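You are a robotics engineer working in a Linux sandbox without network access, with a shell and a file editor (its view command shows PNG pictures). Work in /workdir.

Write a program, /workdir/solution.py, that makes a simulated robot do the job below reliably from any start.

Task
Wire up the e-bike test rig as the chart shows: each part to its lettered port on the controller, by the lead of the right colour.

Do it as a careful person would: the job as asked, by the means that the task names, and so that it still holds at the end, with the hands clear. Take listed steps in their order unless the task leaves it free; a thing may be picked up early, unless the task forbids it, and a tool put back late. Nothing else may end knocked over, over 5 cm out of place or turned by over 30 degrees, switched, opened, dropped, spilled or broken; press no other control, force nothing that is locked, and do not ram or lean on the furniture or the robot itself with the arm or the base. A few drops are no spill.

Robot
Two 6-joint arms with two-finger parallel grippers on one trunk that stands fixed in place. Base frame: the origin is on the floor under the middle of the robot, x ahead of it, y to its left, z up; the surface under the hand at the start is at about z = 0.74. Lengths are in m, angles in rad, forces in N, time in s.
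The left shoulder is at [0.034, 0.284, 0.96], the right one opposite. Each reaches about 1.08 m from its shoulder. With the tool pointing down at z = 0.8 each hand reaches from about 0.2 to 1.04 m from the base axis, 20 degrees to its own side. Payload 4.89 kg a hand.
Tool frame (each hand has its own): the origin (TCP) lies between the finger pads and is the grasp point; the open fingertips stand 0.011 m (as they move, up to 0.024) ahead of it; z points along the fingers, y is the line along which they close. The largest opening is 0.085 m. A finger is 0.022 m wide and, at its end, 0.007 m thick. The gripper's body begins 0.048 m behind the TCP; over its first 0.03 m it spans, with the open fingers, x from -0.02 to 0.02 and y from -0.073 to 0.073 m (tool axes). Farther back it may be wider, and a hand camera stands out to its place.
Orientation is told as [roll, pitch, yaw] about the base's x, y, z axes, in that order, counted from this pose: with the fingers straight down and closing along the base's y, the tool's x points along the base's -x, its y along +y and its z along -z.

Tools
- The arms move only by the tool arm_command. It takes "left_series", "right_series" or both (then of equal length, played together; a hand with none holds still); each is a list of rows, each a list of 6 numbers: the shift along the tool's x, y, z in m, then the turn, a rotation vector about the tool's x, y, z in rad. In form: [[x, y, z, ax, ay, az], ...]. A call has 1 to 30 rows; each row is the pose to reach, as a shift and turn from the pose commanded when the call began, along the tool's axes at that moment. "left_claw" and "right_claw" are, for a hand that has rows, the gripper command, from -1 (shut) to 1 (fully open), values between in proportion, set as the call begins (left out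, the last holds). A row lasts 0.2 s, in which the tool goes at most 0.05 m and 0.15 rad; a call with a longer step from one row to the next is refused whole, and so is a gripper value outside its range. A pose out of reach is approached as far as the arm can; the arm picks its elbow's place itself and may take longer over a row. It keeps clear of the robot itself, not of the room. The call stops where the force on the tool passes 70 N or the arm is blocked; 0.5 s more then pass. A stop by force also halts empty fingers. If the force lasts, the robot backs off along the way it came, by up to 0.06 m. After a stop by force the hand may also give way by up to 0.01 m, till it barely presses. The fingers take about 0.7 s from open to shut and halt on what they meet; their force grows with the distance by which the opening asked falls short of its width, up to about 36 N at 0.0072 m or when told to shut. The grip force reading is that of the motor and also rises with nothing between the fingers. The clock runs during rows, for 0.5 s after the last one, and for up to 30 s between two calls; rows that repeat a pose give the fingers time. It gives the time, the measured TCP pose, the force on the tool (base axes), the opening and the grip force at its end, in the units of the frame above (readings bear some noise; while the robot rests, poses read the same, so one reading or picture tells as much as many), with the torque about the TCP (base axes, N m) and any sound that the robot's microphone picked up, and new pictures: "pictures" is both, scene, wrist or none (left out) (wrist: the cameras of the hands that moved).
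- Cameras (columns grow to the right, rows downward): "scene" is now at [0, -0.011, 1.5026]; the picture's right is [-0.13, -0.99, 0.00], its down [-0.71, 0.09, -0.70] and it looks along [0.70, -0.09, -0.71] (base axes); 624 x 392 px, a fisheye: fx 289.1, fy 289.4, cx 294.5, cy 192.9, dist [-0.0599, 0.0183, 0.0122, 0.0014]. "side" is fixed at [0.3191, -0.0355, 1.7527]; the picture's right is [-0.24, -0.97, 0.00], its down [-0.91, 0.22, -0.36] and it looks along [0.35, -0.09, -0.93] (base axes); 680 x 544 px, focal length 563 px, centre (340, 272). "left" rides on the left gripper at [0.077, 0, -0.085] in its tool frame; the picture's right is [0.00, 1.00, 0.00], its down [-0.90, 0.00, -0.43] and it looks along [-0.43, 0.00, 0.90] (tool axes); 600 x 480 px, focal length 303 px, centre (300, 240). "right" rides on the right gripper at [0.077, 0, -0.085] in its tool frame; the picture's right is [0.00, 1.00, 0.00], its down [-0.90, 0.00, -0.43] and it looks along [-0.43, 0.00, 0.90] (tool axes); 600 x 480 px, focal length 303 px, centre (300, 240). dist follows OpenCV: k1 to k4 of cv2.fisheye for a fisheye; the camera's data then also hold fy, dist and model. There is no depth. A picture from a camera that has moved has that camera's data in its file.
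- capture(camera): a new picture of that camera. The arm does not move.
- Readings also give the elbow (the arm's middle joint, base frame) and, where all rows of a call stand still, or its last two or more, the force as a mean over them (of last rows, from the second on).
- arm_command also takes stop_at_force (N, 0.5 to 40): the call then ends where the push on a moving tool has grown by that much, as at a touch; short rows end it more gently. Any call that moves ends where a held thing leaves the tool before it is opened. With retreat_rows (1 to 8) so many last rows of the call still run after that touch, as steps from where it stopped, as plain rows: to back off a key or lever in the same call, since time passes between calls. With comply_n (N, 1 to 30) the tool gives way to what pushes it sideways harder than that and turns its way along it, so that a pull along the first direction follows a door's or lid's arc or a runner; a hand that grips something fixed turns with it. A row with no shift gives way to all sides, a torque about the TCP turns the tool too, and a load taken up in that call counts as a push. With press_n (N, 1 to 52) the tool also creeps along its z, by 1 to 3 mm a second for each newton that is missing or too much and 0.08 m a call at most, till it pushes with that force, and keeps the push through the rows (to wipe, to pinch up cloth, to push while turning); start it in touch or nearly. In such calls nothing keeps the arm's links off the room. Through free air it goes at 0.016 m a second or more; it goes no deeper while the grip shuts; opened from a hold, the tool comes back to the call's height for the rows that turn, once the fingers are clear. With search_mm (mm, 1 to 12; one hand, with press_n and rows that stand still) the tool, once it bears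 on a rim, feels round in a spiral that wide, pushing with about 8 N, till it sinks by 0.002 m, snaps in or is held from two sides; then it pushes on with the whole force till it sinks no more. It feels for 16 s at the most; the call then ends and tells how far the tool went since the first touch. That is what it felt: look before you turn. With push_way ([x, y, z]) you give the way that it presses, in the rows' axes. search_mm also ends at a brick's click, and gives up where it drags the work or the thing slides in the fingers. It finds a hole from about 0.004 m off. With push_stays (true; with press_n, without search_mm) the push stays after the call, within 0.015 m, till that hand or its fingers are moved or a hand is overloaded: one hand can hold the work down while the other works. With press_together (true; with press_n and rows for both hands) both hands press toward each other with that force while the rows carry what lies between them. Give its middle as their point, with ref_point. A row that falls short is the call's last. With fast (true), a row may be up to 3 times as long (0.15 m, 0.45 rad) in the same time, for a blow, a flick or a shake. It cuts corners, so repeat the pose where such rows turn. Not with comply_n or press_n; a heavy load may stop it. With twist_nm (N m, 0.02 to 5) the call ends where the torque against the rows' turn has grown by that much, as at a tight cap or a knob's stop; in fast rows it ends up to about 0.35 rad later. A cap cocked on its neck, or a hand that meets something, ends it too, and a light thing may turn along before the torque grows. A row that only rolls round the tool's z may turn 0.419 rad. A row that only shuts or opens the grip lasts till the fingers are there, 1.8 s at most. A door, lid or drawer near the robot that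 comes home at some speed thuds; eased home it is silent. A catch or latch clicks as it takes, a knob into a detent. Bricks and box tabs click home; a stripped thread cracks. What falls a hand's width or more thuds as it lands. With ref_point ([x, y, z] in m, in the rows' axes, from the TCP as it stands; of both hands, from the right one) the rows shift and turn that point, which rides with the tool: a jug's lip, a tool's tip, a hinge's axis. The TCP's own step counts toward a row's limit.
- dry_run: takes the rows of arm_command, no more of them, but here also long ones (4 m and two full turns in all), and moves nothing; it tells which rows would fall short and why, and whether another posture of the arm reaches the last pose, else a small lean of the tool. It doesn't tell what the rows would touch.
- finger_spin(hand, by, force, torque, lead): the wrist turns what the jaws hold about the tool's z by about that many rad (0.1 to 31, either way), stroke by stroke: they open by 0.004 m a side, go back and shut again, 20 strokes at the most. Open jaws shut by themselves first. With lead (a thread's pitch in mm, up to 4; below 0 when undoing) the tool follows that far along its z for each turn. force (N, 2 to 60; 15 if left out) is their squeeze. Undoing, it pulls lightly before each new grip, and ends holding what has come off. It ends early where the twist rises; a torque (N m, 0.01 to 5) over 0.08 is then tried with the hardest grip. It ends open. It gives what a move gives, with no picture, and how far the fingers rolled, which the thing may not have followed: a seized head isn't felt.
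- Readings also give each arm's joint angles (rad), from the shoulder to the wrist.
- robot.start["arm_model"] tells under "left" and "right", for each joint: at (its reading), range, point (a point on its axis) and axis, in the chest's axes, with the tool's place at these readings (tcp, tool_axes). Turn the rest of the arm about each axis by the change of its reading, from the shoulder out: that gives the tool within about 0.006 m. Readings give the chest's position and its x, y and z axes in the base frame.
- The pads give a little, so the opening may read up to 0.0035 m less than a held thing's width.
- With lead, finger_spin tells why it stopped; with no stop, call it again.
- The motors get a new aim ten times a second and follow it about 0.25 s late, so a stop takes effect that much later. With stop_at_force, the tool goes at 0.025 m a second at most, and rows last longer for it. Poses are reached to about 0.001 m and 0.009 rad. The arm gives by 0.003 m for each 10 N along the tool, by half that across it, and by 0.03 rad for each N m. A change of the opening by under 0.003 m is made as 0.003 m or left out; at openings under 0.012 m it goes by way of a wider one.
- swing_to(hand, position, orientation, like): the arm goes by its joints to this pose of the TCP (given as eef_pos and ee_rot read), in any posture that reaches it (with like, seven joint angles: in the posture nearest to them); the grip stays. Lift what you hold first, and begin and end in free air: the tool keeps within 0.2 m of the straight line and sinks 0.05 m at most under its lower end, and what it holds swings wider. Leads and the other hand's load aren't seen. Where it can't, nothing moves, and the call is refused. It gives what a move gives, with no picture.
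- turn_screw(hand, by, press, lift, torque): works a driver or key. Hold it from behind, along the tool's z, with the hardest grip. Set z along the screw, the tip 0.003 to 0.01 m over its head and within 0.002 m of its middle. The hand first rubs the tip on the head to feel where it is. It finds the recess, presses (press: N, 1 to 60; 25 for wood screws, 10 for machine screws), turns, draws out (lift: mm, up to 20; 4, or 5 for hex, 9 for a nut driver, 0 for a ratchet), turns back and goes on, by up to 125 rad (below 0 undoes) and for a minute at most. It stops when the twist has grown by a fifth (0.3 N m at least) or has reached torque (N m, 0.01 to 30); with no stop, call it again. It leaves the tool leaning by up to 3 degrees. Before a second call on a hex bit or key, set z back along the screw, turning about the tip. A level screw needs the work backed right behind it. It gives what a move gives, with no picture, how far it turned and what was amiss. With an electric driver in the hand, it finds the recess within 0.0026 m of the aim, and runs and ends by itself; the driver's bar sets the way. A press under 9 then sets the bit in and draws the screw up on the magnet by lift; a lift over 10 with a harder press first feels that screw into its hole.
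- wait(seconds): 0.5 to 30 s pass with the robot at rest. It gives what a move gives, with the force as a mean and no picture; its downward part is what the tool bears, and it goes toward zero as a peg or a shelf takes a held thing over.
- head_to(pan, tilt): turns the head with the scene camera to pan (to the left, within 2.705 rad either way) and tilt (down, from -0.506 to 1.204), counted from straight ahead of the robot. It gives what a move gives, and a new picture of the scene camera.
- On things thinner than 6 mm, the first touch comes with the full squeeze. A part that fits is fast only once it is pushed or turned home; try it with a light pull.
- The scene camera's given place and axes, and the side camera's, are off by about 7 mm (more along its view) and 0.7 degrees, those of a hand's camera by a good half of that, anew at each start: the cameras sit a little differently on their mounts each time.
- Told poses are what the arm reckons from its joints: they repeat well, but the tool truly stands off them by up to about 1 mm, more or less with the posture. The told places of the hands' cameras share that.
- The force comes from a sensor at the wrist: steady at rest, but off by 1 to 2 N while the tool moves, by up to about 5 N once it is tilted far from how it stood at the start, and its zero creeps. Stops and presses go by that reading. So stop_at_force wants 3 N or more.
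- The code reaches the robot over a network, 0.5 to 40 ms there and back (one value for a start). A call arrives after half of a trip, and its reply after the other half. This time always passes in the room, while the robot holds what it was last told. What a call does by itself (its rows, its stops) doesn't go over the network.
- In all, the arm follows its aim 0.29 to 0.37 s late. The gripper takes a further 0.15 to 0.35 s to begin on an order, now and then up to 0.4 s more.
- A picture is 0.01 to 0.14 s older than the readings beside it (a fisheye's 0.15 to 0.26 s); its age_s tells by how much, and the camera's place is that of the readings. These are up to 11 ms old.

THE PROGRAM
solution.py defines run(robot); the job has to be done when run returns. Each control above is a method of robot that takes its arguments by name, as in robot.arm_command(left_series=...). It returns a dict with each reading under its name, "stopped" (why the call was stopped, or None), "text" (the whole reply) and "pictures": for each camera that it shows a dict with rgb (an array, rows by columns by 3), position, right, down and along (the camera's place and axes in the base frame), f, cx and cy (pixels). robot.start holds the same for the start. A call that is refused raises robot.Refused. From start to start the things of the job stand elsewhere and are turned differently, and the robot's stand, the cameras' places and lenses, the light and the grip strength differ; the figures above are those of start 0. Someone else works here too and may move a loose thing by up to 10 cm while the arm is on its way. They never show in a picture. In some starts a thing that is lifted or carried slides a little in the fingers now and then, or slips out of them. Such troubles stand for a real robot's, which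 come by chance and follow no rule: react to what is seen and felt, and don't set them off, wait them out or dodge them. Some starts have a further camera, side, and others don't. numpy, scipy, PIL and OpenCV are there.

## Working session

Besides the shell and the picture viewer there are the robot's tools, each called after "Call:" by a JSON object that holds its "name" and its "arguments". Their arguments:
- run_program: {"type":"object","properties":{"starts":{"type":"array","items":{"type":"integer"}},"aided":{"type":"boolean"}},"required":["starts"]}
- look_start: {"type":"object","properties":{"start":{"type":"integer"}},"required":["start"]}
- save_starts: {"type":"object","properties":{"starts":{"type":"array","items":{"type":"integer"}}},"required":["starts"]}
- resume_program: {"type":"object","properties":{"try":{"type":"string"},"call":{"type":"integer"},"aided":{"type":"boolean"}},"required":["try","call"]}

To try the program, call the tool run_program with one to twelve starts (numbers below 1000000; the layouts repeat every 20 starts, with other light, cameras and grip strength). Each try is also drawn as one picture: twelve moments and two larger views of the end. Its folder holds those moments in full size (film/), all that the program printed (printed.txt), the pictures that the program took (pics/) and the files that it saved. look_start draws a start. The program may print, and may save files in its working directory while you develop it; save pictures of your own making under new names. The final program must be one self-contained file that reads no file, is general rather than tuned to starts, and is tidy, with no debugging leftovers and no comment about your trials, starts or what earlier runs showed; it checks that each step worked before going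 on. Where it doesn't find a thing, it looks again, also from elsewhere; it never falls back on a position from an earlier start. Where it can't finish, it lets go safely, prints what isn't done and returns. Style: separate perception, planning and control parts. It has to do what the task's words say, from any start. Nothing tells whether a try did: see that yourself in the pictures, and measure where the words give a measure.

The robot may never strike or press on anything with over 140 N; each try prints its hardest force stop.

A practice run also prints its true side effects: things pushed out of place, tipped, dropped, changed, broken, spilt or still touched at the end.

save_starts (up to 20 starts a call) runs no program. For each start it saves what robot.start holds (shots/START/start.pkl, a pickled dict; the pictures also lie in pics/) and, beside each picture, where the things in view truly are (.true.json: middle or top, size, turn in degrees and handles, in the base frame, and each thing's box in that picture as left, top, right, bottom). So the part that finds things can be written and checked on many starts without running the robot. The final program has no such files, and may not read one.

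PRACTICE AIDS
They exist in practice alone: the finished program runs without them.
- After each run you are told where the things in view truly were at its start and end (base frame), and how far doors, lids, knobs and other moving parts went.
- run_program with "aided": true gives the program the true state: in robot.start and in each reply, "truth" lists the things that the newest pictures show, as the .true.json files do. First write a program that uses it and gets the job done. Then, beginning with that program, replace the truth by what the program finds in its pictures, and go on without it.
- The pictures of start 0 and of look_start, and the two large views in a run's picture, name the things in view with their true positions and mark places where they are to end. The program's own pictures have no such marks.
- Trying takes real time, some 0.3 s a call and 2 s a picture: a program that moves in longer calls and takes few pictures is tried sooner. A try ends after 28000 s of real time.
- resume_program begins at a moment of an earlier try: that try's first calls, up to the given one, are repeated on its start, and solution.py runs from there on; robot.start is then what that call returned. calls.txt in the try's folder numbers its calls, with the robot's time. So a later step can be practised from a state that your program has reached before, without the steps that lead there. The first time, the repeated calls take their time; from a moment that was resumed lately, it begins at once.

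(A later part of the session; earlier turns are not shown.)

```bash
class Dragging:
    """To take a lead by its cord and draw it over the table, till the grip is at the goal."""
    colour: str
    grip: Grip
    side: str
    tilt: float
    goal: Grip
    cost: float


def finished_bow(rig, sockets):
    """Points that fill the bow which a wired lead makes in front of its two sockets."""
    first, second = SOCKET_OFFSETS[list(sockets)]
    angles = np.linspace(0, np.pi, 50)
    lefts = first + (second - first) * (1 - np.cos(angles)) / 2
    outs = min((depth * np.abs(np.sin(angles)) ** 0.8 for depth in np.arange(0.03, 0.2, 0.005)),
               key=lambda outs: abs(np.hypot(np.diff(outs), np.diff(lefts)).sum() - CORD_LENGTH))
    outs = np.linspace(0, outs + BODY_HALF - BOOT_END, 25)
    return rig.point(outs, lefts + 0 * outs, 0 * outs).reshape(-1, 3)


def dragged_shapes(points, index, goals):
    """For each goal, where a chain of points ends up when one of them is drawn straight to it."""
    shapes = np.repeat(points[None], len(goals), 0)
    links = np.linalg.norm(np.diff(points, axis=0), axis=1)
    for share in np.linspace(0, 1, 25)[1:]:
        shapes[:, index] = points[index] + share * (goals - points[index])
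        for i, leader in [(i, i - 1) for i in range(index + 1, len(points))] + [(i, i + 1) for i in range(index)][::-1]:
            link = shapes[:, i] - shapes[:, leader]
            shapes[:, i] = shapes[:, leader] + link * links[min(i, leader)] / (np.linalg.norm(link, axis=1, keepdims=True) + 1e-9)
    return shapes


class Planner:
    """Chooses the next step so that no lead is ever pulled through under another."""

    def __init__(self, scene, leads, chart, seated, failed_spots):
        self.scene, self.rig, self.leads, self.chart, self.seated = scene, scene.rig, leads, chart, seated
        self.failed_spots = failed_spots
        self.bows = {colour: finished_bow(self.rig, sockets) for colour, sockets in chart.items()}
        self.plugs = [plug for lead in leads.values() for plug in lead.plugs]
        self.plugs += [seated_plug(self.rig, socket) for socket in seated]

    def empty_sockets(self, colour):
        return [socket for socket in self.chart[colour] if socket not in self.seated]

    def is_begun(self, colour):
        return len(self.empty_sockets(colour)) == 1

    def failure_cost(self, grip):
        return 5 * sum(np.linalg.norm(grip.spot - spot) < 0.015 for spot in self.failed_spots)

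    def pairings(self, lead):
        """Which plug goes to which socket, and which way round it must turn, to leave no loop in the cord."""
        empty, first, rig_yaw = self.empty_sockets(lead.colour), lead.plugs[0], self.rig.yaw
        turning = lead.ways[-1] - lead.ways[0] - wrap(lead.ways[-1] - rig_yaw)
        if len(empty) == 2:
            first_is_left = turning + wrap(first.yaw - rig_yaw) > 0
            return list(zip(lead.plugs, empty if first_is_left else empty[::-1]))
        bow_turning = np.pi if empty[0] == self.chart[lead.colour][0] else -np.pi
        yaw = rig_yaw - (turning - bow_turning)
        return [(replace(first, yaw=yaw if abs(yaw) < 1.4 * np.pi else first.yaw), empty[0])]

    def hand_for(self, poses_at, gap):
        """The hand and the least tilt that serve for all the poses that a function gives for a tilt, or None."""
        for tilt in TILTS:
            poses = poses_at(tilt)
            left = np.mean([self.rig.local(pose.place)[1] for pose in poses])
            for side in sorted(SIGNS, key=lambda side: -left * SIGNS[side]):
                if all(pose_is_free(side, self.rig, pose, gap) for pose in poses):
                    return side, tilt
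        return None

    def seating(self, plug, socket, absent=None):
        """How to seat a plug, were the absent one not there; None if it is hindered or out of reach."""
        others = [other for other in self.plugs
                  if not any(np.array_equal(other.middle, known.middle) for known in (plug, absent or plug))]
        grip = plug_grip(self.scene, plug, others)

        def poses_at(tilt):
            pose = grip.pose(self.rig, tilt)
            return pose, Hold.of(plug, pose).pose(seated_plug(self.rig, socket).middle, self.rig.yaw)

        hand = self.hand_for(poses_at, grip.gap)
        cost = grip.cost + self.failure_cost(grip) + 3 * ramp(plug.score, 0.7, 0.5)
        return Seating(plug, grip, *hand, socket, cost) if hand and cost < HINDERED else None

    def first_seating(self, lead):
        """The best plug of a lead to seat now; None unless all of its plugs can be seated from where they lie."""
        pairs = self.pairings(lead)
        if self.is_begun(lead.colour):
            return self.seating(*pairs[0])
        jobs = []
        for (plug, socket), (mate, mate_socket) in itertools.permutations(pairs, 2):
            job = self.seating(plug, socket)
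            if job and self.seating(mate, mate_socket, absent=plug):
                out, left, _ = self.rig.local(mate.middle)
                buried = ramp(out, 0.10, 0.07) * ramp(abs(left - SOCKET_OFFSETS[socket]), 0.045, 0.03)
                job.cost += 3 * buried + 12 * max(np.linalg.norm(mate.middle - self.rig.socket(socket)) - 0.15, 0)
                jobs.append(job)
        return min(jobs, key=lambda job: job.cost, default=None)

    def dragging(self, colour, options):
        """The cheapest of some (cost, grip, goal) that a hand can do, or None."""
        for cost, grip, goal in sorted(options, key=lambda option: option[0]):
            for flip in (0.0, -np.pi * np.sign(grip.yaw)):
                ends = [replace(end, yaw=end.yaw + flip) for end in (grip, goal)]
                hand = self.hand_for(lambda tilt: [end.pose(self.rig, tilt) for end in ends], grip.gap)
                if hand:
                    return Dragging(colour, ends[0], *hand, ends[1], cost)
        return None

    def cord_grips(self, lead, wanted, count):
        """The best grips, with their points' numbers, on a lead's cord near the wanted point."""
        grips = [(cord_grip(self.scene, lead, index, self.plugs), index) for index in range(4, len(lead.cord) - 4, 2)]
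        for grip, index in grips:
            grip.cost += self.failure_cost(grip) + 20 * TRACE_STEP * abs(index - wanted)
            grip.cost += 5 * (self.hand_for(lambda tilt: [grip.pose(self.rig, tilt)], grip.gap) is None)
        return sorted(grips, key=lambda pair: pair[0].cost)[:count]

    def pulling_back(self, lead):
        """To draw a loose lead by its middle to where no other lead lies or will lie."""
        rig, options = self.rig, []
        others = np.concatenate([other.body for other in self.leads.values() if other is not lead] + [[rig.middle]])
        bows = np.concatenate([bow for colour, bow in self.bows.items() if colour != lead.colour])
        sockets_left = SOCKET_OFFSETS[list(self.chart[lead.colour])].mean()
        for grip, index in self.cord_grips(lead, len(lead.cord) // 2, 2):
            outs, lefts = np.meshgrid(np.arange(0.30, 0.50, 0.02), rig.local(grip.spot)[1] + np.arange(-0.18, 0.19, 0.03))
            goals = rig.point(outs.ravel(), lefts.ravel(), np.full(outs.size, CORD_RADIUS))
            spine = np.concatenate([lead.plugs[0].point([0.018, 0.003, -0.012]), lead.cord[index % 3::3],
                                    lead.cord[-1] + np.outer([0.012, 0.027, 0.042], heading(lead.ways[-1]))])
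            trailed = bearing(spine[[0, -1]].mean(0) - grip.spot)
            for goal, shape in zip(goals, dragged_shapes(spine, 3 + index // 3, goals)):
                ends, way = rig.local(shape[[0, -1]]), np.linalg.norm(goal - grip.spot)
                trails = bearing(shape[[0, -1]].mean(0) - goal)
                near_others = ramp(gap_between(shape, others), 0.035, 0.015)
                cost = (grip.cost + 5 * ramp(gap_between(shape, bows).min(), 0.045, 0.01)
                        + near_others.max() + near_others[[0, 1, 2, -3, -2, -1]].max() + way + 5 * ramp(way, 0.06, 0.03)
                        + 10 * max(ends[:, 0].max() - 0.19, 0) + 3 * abs(ends[:, 1].mean() - sockets_left)
                        + 0.7 * abs(wrap(trails - rig.yaw)) + 5 * ramp(np.abs(ends[:, 1]).max(), 0.37, 0.42))
                options.append((cost, grip, replace(grip, spot=goal, yaw=grip.yaw + wrap(trails - trailed))))
        return self.dragging(lead.colour, options)

    def shifting(self, lead):
        """To move a lead's first plug, by the cord just behind it, to where it can be gripped."""
        rig, options = self.rig, []
        plug = self.pairings(lead)[0][0]
        taken = np.maximum.reduce([self.scene.maps[colour] for colour in TINTS if colour != lead.colour])
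        clutter = cv2.GaussianBlur(taken, (0, 0), 0.014 / self.scene.STEP)
        mates = np.array([lead.cord[-1], *(mate.middle for mate in lead.plugs[1:])])
        for (grip, _), way, angle, share in itertools.product(self.cord_grips(lead, 6, 2), (0.04, 0.08, 0.13),
                                                              np.radians(np.arange(0, 360, 30)), (0.0, 0.5)):
            swing, goal = share * (rig.yaw - plug.yaw), grip.spot + way * heading(angle)
            middle = goal + turn(swing * UP) @ (plug.middle - grip.spot)
            out, left, _ = rig.local(middle)
            backward = -heading(angle) @ plug.axis
            cost = (grip.cost + 25 * self.scene.sample(clutter, middle) + 4 * way + 2 * (1 - backward) * bool(lead.under)
                    + 0.5 * abs(plug.yaw + swing - rig.yaw) + 0.3 * abs(swing) + 3 * ramp(out, 0.12, 0.06)
                    + 3 * ramp(gap_between(middle, mates), 0.05, 0.025) + 5 * ramp(abs(left), 0.36, 0.41)
                    + 9 * ramp(np.linalg.norm(middle - lead.cord[-1]), 0.27, CORD_LENGTH) + 9 * (out > 0.45))
            options.append((cost, grip, replace(grip, spot=goal, yaw=grip.yaw + swing)))
        return self.dragging(lead.colour, options)

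    def blockers(self):
        """For each lead, the loose ones that lie on it or where it will lie when it is wired."""
        loose = {colour for colour in self.leads if not self.is_begun(colour)}
        return {colour: (lead.under & loose) | {other for other in loose - {colour} - self.lying_under(colour)
                                                if gap_between(self.leads[other].body, self.bows[colour]).min() < 0.018}
                for colour, lead in self.leads.items()}

    def lying_under(self, colour):
        """The loose leads that a begun lead already lies on: it is too late to move them first."""
        return {other for other, lead in self.leads.items() if colour in lead.under and self.is_begun(colour)}

    def to_move(self, colours, gone):
        """Those leads, and all loose ones on top of them, but for the ones that are gone."""
        colours = set(colours) - gone
        for _ in self.leads:
            colours |= {top for colour in colours for top in self.leads[colour].under
                        if top in self.leads and not self.is_begun(top)} - gone
        return colours

    def next_job(self):
        """The first step of the order of wiring that needs the fewest leads moved out of the way."""
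        blockers = self.blockers()
        seatings = {colour: self.first_seating(lead) for colour, lead in self.leads.items()}
        trapped = {colour for colour, lead in self.leads.items()
                   if any(top not in self.leads or self.is_begun(top) for top in lead.under)}

        def effort(order):
            gone, total = set(), 0.0
            for rank, colour in enumerate(order):
                moved = self.to_move(blockers[colour], gone) - {colour}
                stuck = colour not in gone and (seatings[colour] is None or colour in trapped)
                total += (len(moved) + stuck) * (1 + 0.3 * (rank == 0)) + 2 * rank * self.is_begun(colour)
                gone |= moved | {colour}
            return total + (0.05 * seatings[order[0]].cost if seatings[order[0]] else 0.0)

        firsts = dict.fromkeys(order[0] for order in sorted(itertools.permutations(self.leads), key=effort))
        for colour in firsts:
            for other in sorted(self.to_move(blockers[colour], {colour}), key=lambda other: len(self.leads[other].under)):
                if job := self.pulling_back(self.leads[other]):
                    return job
            lead = self.leads[colour]
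            if seatings[colour] and (colour not in trapped or self.is_begun(colour)):
                return seatings[colour]
            lies_back = min(self.rig.local(plug.middle)[0] for plug in lead.plugs) > 0.2 and colour not in trapped
            job = self.shifting(lead) if self.is_begun(colour) or lies_back else self.pulling_back(lead)
            if job or seatings[colour]:
                return job or seatings[colour]
        return None


EOF
cat > src/50_control.py <<'EOF'
# =============================================================================================
# Control: the hands
# =============================================================================================

MAX_ROWS = 30
WIDEST_GAP = 0.085


class Hand:
    """One arm's latest readings, its camera's mount, and where the rig is by its own reckoning."""

    def __init__(self, side, start):
        self.side = side
        self.read(start)
        picture = start["pictures"][side]
        axes = np.array([picture["right"], picture["down"], picture["along"]]).T
        self.told_mount = Mount(self.tool.T @ (picture["position"] - self.tcp), self.tool.T @ axes)
        self.mount = self.told_mount
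        self.rig = None

    def read(self, reply):
        roll, pitch, yaw = reply[f"{self.side}_ee_rot"]
        joints = reply[f"{self.side}_joint angles"]
        wound = SIGNS[self.side] * (joints[-1] - joints[0])
        self.tcp = np.array(reply[f"{self.side}_eef_pos"])
        self.tool = tool_axes(yaw, pitch, roll)
        self.pose = Pose(self.tcp, wound + wrap(yaw - wound), pitch)
        self.force = np.array(reply[f"{self.side}_contact_force"])
        self.gap = reply[f"{self.side}_finger_gap"]

    def view(self, reply):
        picture = reply["pictures"][self.side]
        axes = np.array([picture["right"], picture["down"], picture["along"]]).T
        centre = np.array([picture["cx"], picture["cy"]]) - 0.5
        return View(picture["rgb"], picture["f"], centre, self.tcp, axes @ self.told_mount.axes.T, self.mount)

    def steps_through(self, poses, stride, least=1):
        """At least so many poses, no more than a row apart, that lead from here through the given ones."""
        legs = list(itertools.pairwise([self.pose, *poses]))
        counts = [int(np.ceil(max(np.linalg.norm(end.place - start.place) / stride,
                                  np.hypot(end.yaw - start.yaw, end.pitch - start.pitch) / 0.13, 1)))
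                  for start, end in legs]
        counts[-1] += max(least - sum(counts), 0)
        return [start.toward(end, i / count) for (start, end), count in zip(legs, counts) for i in range(1, count + 1)]


class Arms:
    """Plays paths, given in the base frame, on one or both hands."""

    def __init__(self, robot):
        self.robot = robot
        self.hands = {side: Hand(side, robot.start) for side in SIGNS}
        self.reply = robot.start
        self.pops = 0

    def command(self, **arguments):
        self.reply = self.robot.arm_command(**arguments)
        for hand in self.hands.values():
            hand.read(self.reply)
        self.pops += self.heard("pop")
        return self.reply

    def heard(self, sound):
        return any(sound in line for line in self.reply["text"].splitlines() if line.startswith("heard"))

    def follow(self, paths, stride=0.04, gap=None, settle=1, look=False, **options):
        """Leads each hand through its list of poses; False if the move was stopped."""
        count = max(len(hand.steps_through(poses, stride)) for hand, poses in paths.items())
        steps = {hand: hand.steps_through(poses, stride, count) + poses[-1:] * settle for hand, poses in paths.items()}
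        origins = {hand: (hand.tcp, hand.tool) for hand in paths}
        for first in range(0, count + settle, MAX_ROWS):
            arguments = dict(options)
            for hand, poses in steps.items():
                (place, axes), rows = origins[hand], poses[first:first + MAX_ROWS]
                arguments[f"{hand.side}_series"] = [
                    [*(axes.T @ (pose.place - place)).tolist(),
                     *Rotation.from_matrix(axes.T @ pose.axes).as_rotvec().tolist()] for pose in rows]
                if gap is not None:
                    arguments[f"{hand.side}_claw"] = 2 * gap / WIDEST_GAP - 1
                origins[hand] = rows[-1].place, rows[-1].axes
            if look and first + MAX_ROWS >= count + settle:
                arguments["pictures"] = "wrist"
            if self.command(**arguments)["stopped"]:
                return False
        return True

    def move(self, hand, *poses, **options):
        return self.follow({hand: list(poses)}, **options)

    def set_gap(self, hand, gap):
        self.command(**{f"{hand.side}_series": [[0.0] * 6], f"{hand.side}_claw": 2 * gap / WIDEST_GAP - 1})

    def look(self, poses):
        """The views of hands, with open fingers, from their poses or from where they were stopped."""
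        if not self.follow({hand: [pose] for hand, pose in poses.items()}, gap=WIDEST_GAP, settle=2, look=True):
            self.follow({hand: [hand.pose] for hand in poses}, look=True)
        return {hand: hand.view(self.reply) for hand in poses}

    def press(self, hand, way, force, rocks=(0.0,) * 10, **options):
        """Pushes along a way while the tool rocks about its y, then eases off; True if something snapped in."""
        rows = [[0.0, 0.0, 0.0, 0.0, float(rock), 0.0] for rock in rocks]
        self.command(**{f"{hand.side}_series": rows}, press_n=force, push_way=(hand.tool.T @ way).tolist(), **options)
        snapped = self.heard("snap")
        note("push", options, snapped, hand.rig.local(hand.tcp), hand.force, self.reply["stopped"])
        self.move(hand, hand.pose.shifted(0.0003 * min(hand.force @ way, 0) * way), settle=0)
        return snapped or self.heard("snap")


EOF
cat > src/60_job.py <<'EOF'
# =============================================================================================
# Control: the job
# =============================================================================================

CARRY_HEIGHT = 0.068
CLEAR_HEIGHT = 0.15
PUSH_FORCE = 20
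ROCKING = 0.03 * np.array([1, 2, 3, 4, 4, 3, 1, 0, -1, -2, -3, -4, -4, -3, -1, 0])
MAX_ROUNDS = 45


class Unfinished(Exception):
    """The job can't go on."""


class Wiring:
    def __init__(self, robot):
        self.arms = Arms(robot)
        self.hands = list(self.arms.hands.values())
        self.rig = None
        self.chart = {}
        self.seated = set()
        self.failed_spots = []

    # --- Looking ---

    def look_with_both(self, pose_of):
        """Both cameras' views from the poses that a function gives for their hands."""
        return self.arms.look({hand: pose_of(hand) for hand in self.hands})

    def bring_alone(self, hand, pose):
        """Brings one hand to a pose while the other makes room."""
        self.arms.follow({each: [pose if each is hand else parking_pose(each.side, self.rig)] for each in self.hands},
                         gap=WIDEST_GAP, settle=0)

    def look_with_one(self, hand, pose):
        self.bring_alone(hand, pose)
        return self.arms.look({hand: pose})[hand]

    def view_sockets(self, left, distance, yaw, dip):
        rig = self.rig
        return self.look_with_both(lambda hand: viewing_pose(
            hand.mount, rig.point(0, left * SIGNS[hand.side], SOCKET_HEIGHT), distance, rig.yaw + yaw, dip))

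    def survey(self, stations=((0.11, 0.19), (0.30, 0.19))):
        """The table in front of the rig, from stations (out, to the side) that both cameras visit."""
        sights = [Sight(view, hand.rig) for station in stations for hand, view in
                  self.look_with_both(lambda hand: survey_pose(hand.side, self.rig, *station)).items()]
        return Scene(sights, self.rig)

    def look_closely(self, hand, job):
        pose = job.grip.pose(hand.rig, job.tilt).shifted((CLEAR_HEIGHT - FINGER_LENGTH) * UP)
        return Scene([Sight(self.look_with_one(hand, pose), hand.rig)], hand.rig)

    # --- Getting to know the room ---

    def locate_rig(self):
        for x, y, z, pitch in ((0.60, 0.17, 0.95, -0.6), (0.66, 0.17, 0.92, -0.5), (0.52, 0.25, 0.98, -0.6)):
            views = self.look_with_both(lambda hand: Pose(np.array([x, y * SIGNS[hand.side] - 0.03, z]), 0.0, pitch))
            self.rig = find_rig(list(views.values()))
            if self.rig:
                return
        raise Unfinished("the rig wasn't found")

    def feel_table(self, hand, scene):
        """The table's height as this hand feels it at a free spot; None if it felt nothing."""
        rig = self.rig

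        def touching(spot):
            return Grip(spot, rig.yaw, 0.016, 0.0).pose(rig, 0.0)

        pose = touching(free_spot(scene, rig.point(0.15, 0.2 * SIGNS[hand.side], 0),
                                  lambda spot: pose_is_free(hand.side, rig, touching(spot))))
        self.bring_alone(hand, pose.shifted(0.12 * UP))
        touched = not self.descend(hand, pose, 0.016, 0.02)
        table_z = hand.tcp[2] - FINGER_LENGTH
        note("table", hand.side, touched, table_z)
        self.arms.move(hand, pose.shifted(CLEAR_HEIGHT * UP))
        return table_z if touched else None

    def read_chart(self, label_views):
        rig = self.rig
        for hand, distance in zip(self.hands * 2, (0.40, 0.40, 0.34, 0.46)):
            view = self.look_with_one(hand, viewing_pose(hand.mount, chart_point(rig, 0.0, 0.18), distance, rig.yaw, 0.5))
            chart = read_chart(view, label_views, rig)
            note("chart", chart, DEBUG_LEADS)
            if chart:
                return chart
            label_views = label_views + list(self.view_sockets(distance - 0.18, 0.2, 0.0, 0.6).values())
        raise Unfinished("the chart couldn't be read")

    def prepare(self):
        self.locate_rig()
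        views = [self.view_sockets(*aim) for aim in ((0.20, 0.25, 0.55, 0.72), (0.21, 0.22, 0.0, 0.62),
                                                     (0.20, 0.25, -0.55, 0.72))]
        views.append(self.look_with_both(lambda hand: survey_pose(hand.side, self.rig)))
        scene = Scene([Sight(view, self.rig) for view in views[-1].values()], self.rig)
        for hand in self.hands:
            table_z = self.feel_table(hand, scene)
            hand.mount, hand.rig, sightings = calibrate([pair[hand] for pair in views], self.rig, table_z)
            note("cal", hand.side, (hand.mount.place - hand.told_mount.place) * 1000, hand.rig, sightings)
        self.rig = Rig(np.mean([hand.rig.middle for hand in self.hands], axis=0),
                       np.mean([hand.rig.yaw for hand in self.hands]))
        self.chart = self.read_chart([view.with_mount(hand.mount) for pair in views[:3] for hand, view in pair.items()])

    # --- Handling ---

    def descend(self, hand, pose, gap, beyond=0.0):
        """Comes down gently on a pose, or a little beyond it; False if something stopped the fingers."""
        self.arms.move(hand, pose.shifted(0.048 * UP), gap=gap, settle=2)
        return (self.arms.move(hand, pose.shifted(0.008 * UP), stop_at_force=6, settle=0)
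                and self.arms.move(hand, pose.shifted(-beyond * UP), stride=0.0018, stop_at_force=4.5))

    def take(self, hand, grip, tilt, widths):
        """Comes down on a grip and shuts the fingers; if they don't hold a thing of that width, they rise again."""
        pose, on_table = grip.pose(hand.rig, tilt), grip.tips == 0
        self.descend(hand, pose, grip.gap, 0.003 * on_table)
        short = hand.tcp[2] - pose.place[2]
        deep_enough = short < 0.002 if on_table else short < max(HIGH_TIPS - grip.tips, 0) + 0.001
        if deep_enough:
            self.arms.set_gap(hand, 0.0)
        note("take", grip, short, hand.gap, hand.force)
        if deep_enough and widths[0] < hand.gap < widths[1]:
            return True
        self.failed_spots.append(grip.spot)
        self.let_go(hand)
        return False

    def let_go(self, hand):
        """Opens the fingers a little and rises clear."""
        if hand.gap < 0.018:
            self.arms.set_gap(hand, 0.021)
        self.arms.move(hand, hand.pose.shifted(0.04 * UP), stride=0.015, settle=0)
        self.arms.move(hand, hand.pose.shifted((hand.rig.table_z + CLEAR_HEIGHT - hand.tcp[2]) * UP), settle=0)

    def drag(self, job):
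        hand = self.arms.hands[job.side]
        spot = find_cord(self.look_closely(hand, job), job.colour, job.grip.spot, job.grip.yaw)
        if spot is None:
            self.failed_spots.append(job.grip.spot)
            return "gone"
        if not self.take(hand, replace(job.grip, spot=spot), job.tilt, (0.001, 0.0065)):
            return "missed"
        goal = job.goal.pose(hand.rig, job.tilt)
        self.arms.move(hand, hand.pose.shifted(0.018 * UP), goal.shifted(0.018 * UP), goal.shifted(0.003 * UP), stride=0.015)
        self.let_go(hand)
        return "dragged"

    def push_home(self, hand, hold, socket):
        """Pushes the held plug into a socket, if need be feeling for it and rocking; True once it snaps in."""
        rig, arms = hand.rig, self.arms
        ready = hold.pose(rig.point(PIN_END + 0.004, SOCKET_OFFSETS[socket], SOCKET_HEIGHT), rig.yaw)
        pin = (hold.middle + ready.axes.T @ rig.inward * 0.019).tolist()
        for search in (0, 7):
            for _ in range(2):
                arms.move(hand, ready, stride=0.01)
            if search:
                snapped = arms.press(hand, rig.inward, PUSH_FORCE, (0.0,) * 3, search_mm=search)
            elif snapped := arms.press(hand, rig.inward, PUSH_FORCE):
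                return True
            entered = rig.local(hand.tcp + hand.tool @ hold.middle)[0] < PIN_END - 0.003
            if snapped or (entered and arms.press(hand, rig.inward, PUSH_FORCE + 2, ROCKING, ref_point=pin)):
                self.press_again(hand, socket, 0.001, -hold.pitch)
                return True
        return False

    def press_again(self, hand, socket, proud, tilt):
        """Takes a fresh grip on a plug that sticks in its socket, and pushes it straight home."""
        rig = hand.rig
        grip = Grip(seated_plug(rig, socket).point(-0.006 - proud), rig.yaw, 0.021, SOCKET_HEIGHT - 0.004)
        self.arms.set_gap(hand, grip.gap)
        self.arms.move(hand, grip.pose(rig, tilt), stride=0.005, stop_at_force=8)
        self.arms.set_gap(hand, 0.0)
        self.arms.press(hand, rig.inward, PUSH_FORCE, (0.0,) * 6)

    def put_down(self, hand, hold, job, scene):
        rig = hand.rig
        mate = next((rig.socket(socket) for socket in self.chart[job.plug.colour] if socket in self.seated), None)
        spot = free_spot(scene, rig.point(0.15, SOCKET_OFFSETS[job.socket], 0), lambda spot: (
            pose_is_free(hand.side, rig, hold.pose(spot, rig.yaw))
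            and (mate is None or np.linalg.norm(spot - mate) < 0.8 * CORD_LENGTH)))
        pose = hold.pose(spot, rig.yaw)
        back = hand.pose.shifted(-0.025 * rig.inward)
        self.arms.move(hand, back, back.shifted(0.035 * UP), pose.shifted(0.06 * UP), pose.shifted(0.025 * UP), stride=0.015)
        self.arms.move(hand, pose.shifted(0.001 * UP), stride=0.004, stop_at_force=5)

    def seat(self, job, table):
        hand, colour = self.arms.hands[job.side], job.plug.colour
        rig, offset = hand.rig, SOCKET_OFFSETS[job.socket]
        scene = self.look_closely(hand, job)
        plugs = [plug for other, sockets in self.chart.items() if not self.seated.issuperset(sockets)
                 for plug in find_plugs(scene, other, self.seated & set(sockets), 0.6)[:2]]
        plug = next((plug for plug in plugs if plug.colour == colour and plug.axis @ job.plug.axis > 0.85
                     and np.linalg.norm(plug.middle - job.plug.middle) < 0.015), None)
        if plug is None:
            self.failed_spots.append(job.grip.spot)
            return "gone"
        plug.yaw = job.plug.yaw + wrap(plug.yaw - job.plug.yaw)
        grip = plug_grip(scene, plug, [other for other in plugs if other is not plug]
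                         + [seated_plug(rig, socket) for socket in self.seated])
        note("close", plug, grip)
        if grip.cost >= HINDERED:
            self.failed_spots.append(job.grip.spot)
            return "hindered"
        if not self.take(hand, grip, job.tilt, (0.011, 0.0145)):
            return "missed"
        hold = Hold.of(plug, hand.pose)
        out, left, _ = rig.local(plug.middle)
        carried = self.arms.move(hand, hold.pose(rig.point(max(out, 0.045), left, CARRY_HEIGHT), plug.yaw),
                                 hold.pose(rig.point(0.05, offset, CARRY_HEIGHT), rig.yaw),
                                 hold.pose(rig.point(0.04, offset, SOCKET_HEIGHT + 0.004), rig.yaw), stride=0.02)
        result = "lost"
        if carried and hand.gap > 0.011 and self.push_home(hand, hold, job.socket):
            self.seated.add(job.socket)
            result = "seated"
        elif hand.gap > 0.011:
            self.put_down(hand, hold, job, table)
            result = "put down"
        self.let_go(hand)
        return result

    def inspect(self):
        sights = [Sight(view, hand.rig) for left in (0.26, 0.15) for hand, view in self.view_sockets(left, 0.24, 0.0, 1.15).items()]
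        for colour, sockets in self.chart.items():
            for socket in sockets:
                note("inspect", colour, socket, socket in self.seated, plug_in_socket(sights, self.rig, socket, colour), DEBUG_LEADS)

    def wire_up(self):
        for _ in range(MAX_ROUNDS):
            if len(self.seated) == 2 * len(self.chart):
                self.inspect()
                return
            scene = self.survey()
            leads = find_leads(scene, self.chart, self.seated)
            note("leads", sorted(self.seated), [(lead.colour, lead.plugs, lead.under) for lead in leads.values()])
            job = Planner(scene, leads, self.chart, self.seated, self.failed_spots).next_job() if leads else None
            if job is None:
                raise Unfinished("no plug within reach")
            note("job", job)
            result = self.seat(job, scene) if isinstance(job, Seating) else self.drag(job)
            note("result", result)
            self.fails = getattr(self, "fails", 0) + (result != "seated")
            if self.fails > 9 or self.arms.pops:
                raise Unfinished("fails")


def run(robot):
    wiring = Wiring(robot)
    try:
        wiring.prepare()
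        wiring.wire_up()
    except Unfinished as trouble:
        print(f"Not done: {trouble}.")
EOF
python - <<'EOF'
p='/workdir/dbg.py'; s=open(p).read()
s=s.replace("    if isinstance(a,Scene): return ' '.join(_fmt(p) for p in a.plugs)\n","")
s=s.replace("f'grip(gap {a.gap} tips {a.tips} cost {a.cost:.2f})'","f'grip({a.spot[0]:.3f} {a.spot[1]:.3f} {np.degrees(a.yaw):.0f}d g{a.gap} t{a.tips} c{a.cost:.2f})'")
open(p,'w').write(s)
EOF
sh build.sh; cat > t_plan.py <<'EOF'
from t_trace import *
exec(open('dbg.py').read().split('class _Spy')[0])
for d in ('runs/009_start40','runs/009_start41'):
  R=load(d)
  for a,b in surveys(R)[1:][:9:2]:
    rig=Rig(*a['rig']); S=seated_at(d,a['call'])
    sc=Scene([Sight(rv(a),rig),Sight(rv(b),rig)],rig); leads=find_leads(sc,CHART,S); t=time.time()
    P=Planner(sc,leads,CHART,S,[]); job=P.next_job()
    print(a['n'],sorted(S),{c[0]:''.join(x[0] for x in l.under) for c,l in leads.items()},{c[0]:''.join(x[0] for x in b) for c,b in P.blockers().items()},f'{time.time()-t:.1f}s\n   ',_fmt(job))
    l=list(leads.values())[-1]; print('    shift',_fmt(P.shifting(l)))
EOF
python t_plan.py
```

```text
15 [] {'g': '', 'y': '', 'r': '', 'b': '', 'w': 'b', 'p': 'y'} {'g': 'ryp', 'y': 'rgp', 'r': 'yp', 'b': 'p', 'w': 'b', 'p': 'wby'} 0.9s
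    (blue grip(0.531 -0.250 82d g0.018 t0.0 c0.08) right 0.0000 grip(0.344 -0.099 35d g0.018 t0.0 c0.08) 1.9626)
    shift (purple grip(0.758 -0.010 -30d g0.018 t0.0 c0.67) left 0.0000 grip(0.646 -0.075 -15d g0.018 t0.0 c0.67) 2.3716)
23 [8, 10] {'g': '', 'y': '', 'r': '', 'b': 'w', 'p': 'y'} {'g': 'ryp', 'y': 'rgp', 'r': 'yp', 'b': 'p', 'p': 'by'} 0.5s
    (yellow grip(0.528 0.002 -89d g0.018 t0.0 c0.00) left 0.0000 grip(0.344 -0.058 -74d g0.018 t0.0 c0.00) 1.4106)
    shift (purple grip(0.758 -0.011 -29d g0.018 t0.0 c0.78) left 0.0000 grip(0.646 -0.076 -15d g0.018 t0.0 c0.78) 2.4587)
31 [7, 8, 9, 10] {'g': '', 'y': 'p', 'r': '', 'b': 'w', 'p': 'y'} {'g': 'ry', 'y': 'rg', 'r': 'y', 'b': '', 'p': 'y'} 0.1s
    (<blue 0.7180 -0.1474 78d s0.89> grip(0.717 -0.152 78d g0.026 t0.0018 c0.15) right 0.0000 5 0.1480)
    shift (purple grip(0.689 -0.071 -26d g0.018 t0.0 c0.64) right 0.0000 grip(0.609 -0.071 -26d g0.018 t0.0 c0.64) 1.1498)
39 [5, 7, 8, 9, 10, 11] {'g': '', 'y': 'wbp', 'r': ''} {'g': 'r', 'y': 'rg', 'r': 'y'} 0.4s
    (yellow grip(0.654 -0.216 -55d g0.018 t0.0 c0.16) left 0.0000 grip(0.384 -0.095 -145d g0.018 t0.0 c0.16) 1.9582)
    shift (red grip(0.685 0.085 4d g0.018 t0.0 c0.00) left 0.0000 grip(0.650 0.065 2d g0.018 t0.0 c0.00) 0.2887)
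47 [1, 5, 6, 7, 8, 9, 10, 11] {'g': '', 'y': 'rwbp', 'r': ''} {'g': '', 'y': 'g', 'r': ''} 0.0s
    (<red 0.7302 0.1461 54d s0.91> grip(0.727 0.142 54d g0.026 t0.0047 c0.17) left 0.0000 2 0.1654)
    shift (red grip(0.693 0.095 55d g0.018 t0.0 c0.32) left 0.0000 grip(0.613 0.095 28d g0.018 t0.0 c0.32) 1.0471)
15 [2] {'g': '', 'y': '', 'r': 'g', 'b': '', 'w': 'b', 'p': ''} {'g': 'y', 'y': 'g', 'r': 'gy', 'b': 'yp', 'w': 'bp', 'p': 'wb'} 0.5s
    (green grip(0.456 0.185 -71d g0.018 t0.0 c0.00) right 0.0000 grip(0.294 0.245 -102d g0.018 t0.0 c0.00) 1.0608)
    shift (purple grip(0.677 -0.086 11d g0.018 t0.0 c0.00) right 0.0000 grip(0.597 -0.086 4d g0.018 t0.0 c0.00) 0.4246)
23 [0, 2, 9] {'g': '', 'y': '', 'r': '', 'b': '', 'w': 'b', 'p': ''} {'g': 'y', 'y': '', 'r': 'y', 'b': 'yp', 'w': 'p', 'p': 'w'} 0.5s
    (yellow grip(0.556 0.046 78d g0.018 t0.0 c0.00) left 0.0000 grip(0.314 0.046 82d g0.018 t0.0 c0.00) 0.9579)
    shift (purple grip(0.678 -0.086 10d g0.018 t0.0 c0.00) right 0.0000 grip(0.598 -0.086 3d g0.018 t0.0 c0.00) 0.4161)
31 [0, 2, 6, 7, 9] {'g': '', 'y': 'r', 'b': '', 'w': 'b', 'p': ''} {'g': 'y', 'y': '', 'b': 'y', 'w': '', 'p': 'w'} 0.4s
    (yellow grip(0.555 0.041 87d g0.018 t0.0 c0.08) left 0.0000 grip(0.314 0.041 90d g0.018 t0.0 c0.08) 1.0351)
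    shift (purple grip(0.693 -0.145 7d g0.018 t0.0 c0.00) right 0.0000 grip(0.581 -0.080 -0d g0.018 t0.0 c0.00) 0.6447)
39 [0, 1, 2, 4, 6, 7, 9] {'y': 'rp', 'b': '', 'w': 'b', 'p': ''} {'y': '', 'b': '', 'w': '', 'p': 'w'} 0.0s
    (<blue 0.6190 -0.1611 25d s0.93> grip(0.614 -0.163 25d g0.026 t0.0018 c0.00) right 0.0000 5 0.0000)
    shift (purple grip(0.693 -0.144 8d g0.018 t0.0 c0.00) right 0.0000 grip(0.581 -0.079 1d g0.018 t0.0 c0.00) 0.6281)
47 [0, 1, 2, 4, 5, 6, 7, 9, 10] {'y': 'r', 'w': 'b', 'p': 'wb'} {'y': '', 'w': '', 'p': ''} 0.1s
    (yellow grip(0.708 0.081 86d g0.018 t0.0 c2.24) left 0.0000 grip(0.688 0.116 114d g0.018 t0.0 c2.24) 5.7927)
    shift (purple grip(0.693 -0.142 4d g0.018 t0.0 c0.00) right 0.0000 grip(0.581 -0.077 4d g0.018 t0.0 c0.00) 1.1081)
```

```bash
cd /workdir; ls; wc -l src/*.py dbg.py; cat build.sh lg.sh; cat src/00_head.py src/10_view.py
```

```text
base.py
build.sh
cal.pkl
data.py
dbg.py
exp1.py
lg.sh
lib.py
mont.py
old1.py
pics
runs
shots
solution.py
src
start0
surv.py
t_chart.py
t_chart0.py
t_chart1.py
t_ext.py
t_hand.py
t_plan.py
t_plug.py
t_rig.py
t_sheet.py
t_tab.py
t_trace.py
tri.py
up.py
v
  123 src/00_head.py
  197 src/10_view.py
  297 src/20_leads.py
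  131 src/25_chart.py
  380 src/40_plan.py
  108 src/50_control.py
  253 src/60_job.py
   35 dbg.py
 1524 total
cd /workdir; cat src/*.py dbg.py > solution.py; python -c "import ast;ast.parse(open('solution.py').read())"
grep -v -e '  view' -e '\] scene' -e '\] table' -e 'carried' $1/log.txt | sed -e 's/stopped in row/stop/; s/the force on the tool changed by as much as was asked.*/FORCE/; s/it sank and bears again.*/SANK/; s/; the commanded pose.*//' | grep -v '! \[\] stop.*SANK' | cut -c1-${2:-170}
"""Wires the e-bike test rig as its chart shows.

Lengths are in m, angles in rad, forces in N.  The file has four parts: geometry,
perception (pictures to things), planning (things to choices) and control (the arms).
"""
import itertools
from dataclasses import dataclass, field, replace

import cv2
import numpy as np
from scipy import ndimage
from scipy.optimize import least_squares, minimize
from scipy.spatial import cKDTree
from scipy.spatial.transform import Rotation

# =============================================================================================
# Geometry
# =============================================================================================

TABLE_Z = 0.74
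UP = np.array([0.0, 0.0, 1.0])

# The sockets, from left to right along the rig's front, counted from its middle.
SOCKET_OFFSETS = np.array([0.335, 0.255, 0.175, 0.095, 0.057, 0.019,
                           -0.019, -0.057, -0.095, -0.175, -0.255, -0.335])
PART_SOCKETS = (0, 1, 2, 9, 10, 11)
PORT_SOCKETS = (3, 4, 5, 6, 7, 8)
SOCKET_HEIGHT = 0.034
SOCKET_WIDTH = 0.0065
RIG_HALF_LENGTH = 0.38
RIG_FACE_HEIGHT = 0.06

# A plug, along its axis from the middle of its coloured body.
PLUG_RADIUS = 0.0065
BODY_HALF = 0.0135
PIN_END = 0.0225
BOOT_END = -0.0235
CORD_RADIUS = 0.0022
CORD_LENGTH = 0.378

TOOL_DOWN = np.diag([-1.0, 1.0, -1.0])


def turn(vector):
    return Rotation.from_rotvec(vector).as_matrix()


def tool_axes(yaw=0.0, pitch=0.0, roll=0.0):
    return Rotation.from_euler("xyz", [roll, pitch, yaw]).as_matrix() @ TOOL_DOWN


def heading(yaw):
    return np.array([np.cos(yaw), np.sin(yaw), 0.0])


def wrap(angle):
    return (angle + np.pi) % (2 * np.pi) - np.pi


def ramp(value, low, high):
    return np.clip((value - low) / (high - low), 0.0, 1.0)


def bearing(vector):
    return np.arctan2(vector[1], vector[0])


def gap_between(points, others):
    """For each of the points, how far the nearest of the others is, seen from above."""
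    return cKDTree(others[:, :2]).query(points[..., :2])[0]


@dataclass
class Pose:
    """A tool's pose.  Its yaw is not wrapped, so that it tells which way round the wrist is turned."""
    place: np.ndarray
    yaw: float = 0.0
    pitch: float = 0.0

    @property
    def axes(self):
        return tool_axes(self.yaw, self.pitch)

    def shifted(self, shift):
        return Pose(self.place + shift, self.yaw, self.pitch)

    def toward(self, other, share):
        return Pose(self.place + share * (other.place - self.place), self.yaw + share * (other.yaw - self.yaw),
                    self.pitch + share * (other.pitch - self.pitch))


@dataclass
class Rig:
    """The rig's front: the middle of its row of sockets, and the way that plugs go in."""
    middle: np.ndarray
    yaw: float

    @property
    def inward(self):
        return heading(self.yaw)

    @property
    def leftward(self):
        return heading(self.yaw + np.pi / 2)

    @property
    def table_z(self):
        return self.middle[2] - SOCKET_HEIGHT

    def point(self, out, left, height):
        """The point so far out from the front, to the left of its middle and over the table."""
        out, left, height = (np.asarray(a, float)[..., None] for a in (out, left, height))
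        return self.middle - out * self.inward + left * self.leftward + (height - SOCKET_HEIGHT) * UP

    def local(self, points):
        """The inverse of point, with out, left and height along the last axis."""
        axes = np.array([-self.inward, self.leftward, UP])
        return (np.asarray(points) - self.middle) @ axes.T + SOCKET_HEIGHT * UP

    def socket(self, index):
        return self.point(0.0, SOCKET_OFFSETS[index], SOCKET_HEIGHT)


# =============================================================================================
# Perception: hand camera pictures
# =============================================================================================

@dataclass
class Mount:
    """A hand camera's place and axes (columns: right, down, along) in its tool's frame."""
    place: np.ndarray
    axes: np.ndarray

    def corrected(self, error):
        return Mount(self.place + error[:3], turn(error[3:6]) @ self.axes)


@dataclass
class View:
    """A hand camera's picture with the pose of the tool that carried it."""
    rgb: np.ndarray
    focal: float
    centre: np.ndarray
    tcp: np.ndarray
    tool: np.ndarray
    mount: Mount

    @property
    def eye(self):
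        return self.tcp + self.tool @ self.mount.place

    @property
    def axes(self):
        return self.tool @ self.mount.axes

    def with_mount(self, mount):
        return View(self.rgb, self.focal, self.centre, self.tcp, self.tool, mount)

    def project(self, points):
        seen = (np.asarray(points) - self.eye) @ self.axes
        return self.centre + self.focal * seen[..., :2] / np.maximum(seen[..., 2:], 1e-3)

    def rays(self, pixels):
        flat = (np.asarray(pixels, float) - self.centre) / self.focal
        return np.concatenate([flat, np.ones_like(flat[..., :1])], -1) @ self.axes.T

    def on_plane(self, pixels, point, normal):
        """Where the pixels' rays meet a plane; very far away for those that don't."""
        rays = self.rays(pixels)
        slope = rays @ normal
        reach = ((point - self.eye) @ normal) / np.where(np.abs(slope) < 1e-6, 1e-6, slope)
        return self.eye + rays * np.where(reach > 0, reach, 1e3)[..., None]

    def on_level(self, pixels, z):
        return self.on_plane(pixels, z * UP, UP)

    def pixel_grid(self):
        rows, columns = np.indices(self.rgb.shape[:2])
        return np.stack([columns, rows], -1)

    def sample(self, image, points):
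        """The values of a one-channel image of this view at points; zero outside of it."""
        pixels = self.project(points)
        rows_and_columns = pixels.reshape(-1, 2).T[::-1]
        return ndimage.map_coordinates(image, rows_and_columns, order=1).reshape(pixels.shape[:-1])

    def grey(self):
        return self.rgb.astype(np.float32).mean(-1)

    def clear_of_gripper(self):
        """1 for the pixels that the wide open gripper does not cover, else 0."""
        clear = np.ones(self.rgb.shape[:2], np.uint8)
        boxes = [((-0.040, 0.040), (-0.09, 0.09), (-0.075, -0.056))]
        for side in (1, -1):
            boxes.append(((-0.013, 0.013), (0.040 * side, 0.056 * side), (-0.03, 0.013)))
            boxes.append(((-0.021, 0.021), (0.041 * side, 0.080 * side), (-0.07, -0.022)))
        for box in boxes:
            corners = self.tcp + np.array(list(itertools.product(*box))) @ self.tool.T
            cv2.fillConvexPoly(clear, cv2.convexHull(self.project(corners).astype(np.int32)), 0)
        return clear


# =============================================================================================
# Perception: the rig
# =============================================================================================

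def find_dark_spots(view):
    """The centres and sizes (pixels) of small, solid, dark ovals on a light ground."""
    grey = cv2.GaussianBlur(view.grey(), (0, 0), 0.7)
    ground = cv2.morphologyEx(grey, cv2.MORPH_CLOSE, cv2.getStructuringElement(cv2.MORPH_ELLIPSE, (27, 27)))
    dark = 1 - grey / (ground + 1)
    labels, _ = ndimage.label(dark > 0.33)
    spots = []
    for index, (rows, columns) in enumerate(ndimage.find_objects(labels), 1):
        if (min(rows.start, columns.start) < 4 or rows.stop > grey.shape[0] - 4
                or columns.stop > grey.shape[1] - 4
                or max(rows.stop - rows.start, columns.stop - columns.start) > 30):
            continue
        window = np.s_[rows.start - 2:rows.stop + 2, columns.start - 2:columns.stop + 2]
        blob = labels[window] == index
        depth = dark[window][blob].max()
        weight = ramp(dark[window], 0.4 * depth, 0.75 * depth) * ndimage.binary_dilation(blob)
        area = weight.sum()
        if area < 4 or depth < 0.45:
            continue
        grid = np.indices(weight.shape).reshape(2, -1)[::-1]
        middle = grid @ weight.ravel() / area
        spread = np.cov(grid, aweights=weight.ravel(), bias=True) + np.eye(2) / 12
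        if area > 0.85 * 4 * np.pi * np.sqrt(np.linalg.det(spread)):
            spots.append([*(middle + [columns.start - 2, rows.start - 2]), 4 * np.sqrt(spread[0, 0])])
    return np.array(spots).reshape(-1, 3)


def socket_candidates(view, z):
    """The dark spots that would be as wide as sockets if they lay at the sockets' height."""
    spots = find_dark_spots(view)
    places = view.on_level(spots[:, :2], z)
    widths = spots[:, 2] * ((places - view.eye) @ view.axes[:, 2]) / view.focal
    return places[(widths > 0.6 * SOCKET_WIDTH) & (widths < 1.5 * SOCKET_WIDTH)]


def find_rig(views):
    """The pose at which the rig's row of sockets best explains the dark spots, or None."""
    z = TABLE_Z + SOCKET_HEIGHT
    places = np.concatenate([socket_candidates(view, z) for view in views])
    if len(places) < 6:
        return None
    tree = cKDTree(places[:, :2])
    best, best_score = None, 0.0
    for first, second in itertools.permutations(places, 2):
        across = first - second
        span = np.linalg.norm(across)
        yaw = np.arctan2(-across[0], across[1])
        if not 0.1 < span < 0.4 or abs(yaw) > 0.5:
            continue
        for offset in SOCKET_OFFSETS:
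            rig = Rig(first - offset * across / span, yaw)
            misses, nearest = tree.query(rig.socket(np.arange(12))[:, :2])
            score = np.exp(-0.5 * (misses / 0.008) ** 2).sum()
            if score > best_score:
                best, best_score = (nearest, misses < 0.016), score
    if best is None or best[1].sum() < 9:
        return None
    nearest, found = best
    line = np.polyfit(SOCKET_OFFSETS[found], places[nearest[found]], 1)
    return Rig(line[1], float(np.arctan2(-line[0, 0], line[0, 1])))


def match_sockets(view, spots, rig, tolerance):
    """The sockets that show as dark spots, all shifted alike by up to a tolerance (m), and the spots."""
    if len(spots) == 0:
        return np.zeros(0, int), np.zeros((0, 2))
    sockets = rig.socket(np.arange(12))
    scale = view.focal / np.maximum((sockets - view.eye) @ view.axes[:, 2], 0.02)
    shifts = (spots[None, :, :2] - view.project(sockets)[:, None]) / scale[:, None, None]
    widths = spots[None, :, 2] / scale[:, None]
    shifts[(widths < 0.6 * SOCKET_WIDTH) | (widths > 1.5 * SOCKET_WIDTH)] = 1.0
    best, best_score = (np.zeros(0, int), np.zeros((0, 2))), 0.0
    for shift in shifts[np.linalg.norm(shifts, axis=-1) < tolerance]:
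        misses = np.linalg.norm(shifts - shift, axis=-1)
        score = np.exp(-0.5 * (misses.min(1) / 0.002) ** 2).sum() - 0.5 * np.linalg.norm(shift) / tolerance
        if score > best_score:
            found = np.flatnonzero(misses.min(1) < min(tolerance, 0.005))
            best, best_score = (found, spots[misses.argmin(1)[found], :2]), score
    return best


def calibrate(views, rig, table_z=None):
    """Fits one camera's mount and the rig's pose to the sockets in its views.

    Returns both and the number of sightings that agree with them.
    """
    spots = [find_dark_spots(view) for view in views]
    told, first = views[0].mount, rig
    height, height_spread = (TABLE_Z, 0.003) if table_z is None else (table_z, 0.0002)

    def unpack(x):
        return told.corrected(x), Rig(first.middle + x[6:9], first.yaw + x[9]), x[10:].reshape(-1, 3)

    def sighting_errors(x, matches):
        mount, guess, sags = unpack(x)
        return np.concatenate([view.with_mount(mount).project(guess.socket(found) + sag) - pixels
                               for view, sag, (found, pixels) in zip(views, sags, matches)])

    def residuals(x, matches):
        errors = sighting_errors(x, matches).ravel() / 0.3
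        priors = [x[:3] / 0.004, x[3:6] / 0.007, x[10:] / 0.0003, x[[6, 7, 9]] / 0.1,
                  [(unpack(x)[1].table_z - height) / height_spread]]
        return np.concatenate([errors / (1 + errors ** 2 / 4) ** 0.25, *priors])

    x = np.zeros(10 + 3 * len(views))
    for tolerance in (0.018, 0.006, 0.0025):
        mount, rig, _ = unpack(x)
        matches = [match_sockets(view.with_mount(mount), seen, rig, tolerance)
                   for view, seen in zip(views, spots)]
        x = least_squares(residuals, x, args=(matches,), x_scale=0.001, max_nfev=30).x
    mount, rig, _ = unpack(x)
    return mount, rig, int((np.linalg.norm(sighting_errors(x, matches), axis=1) < 1.5).sum())
```

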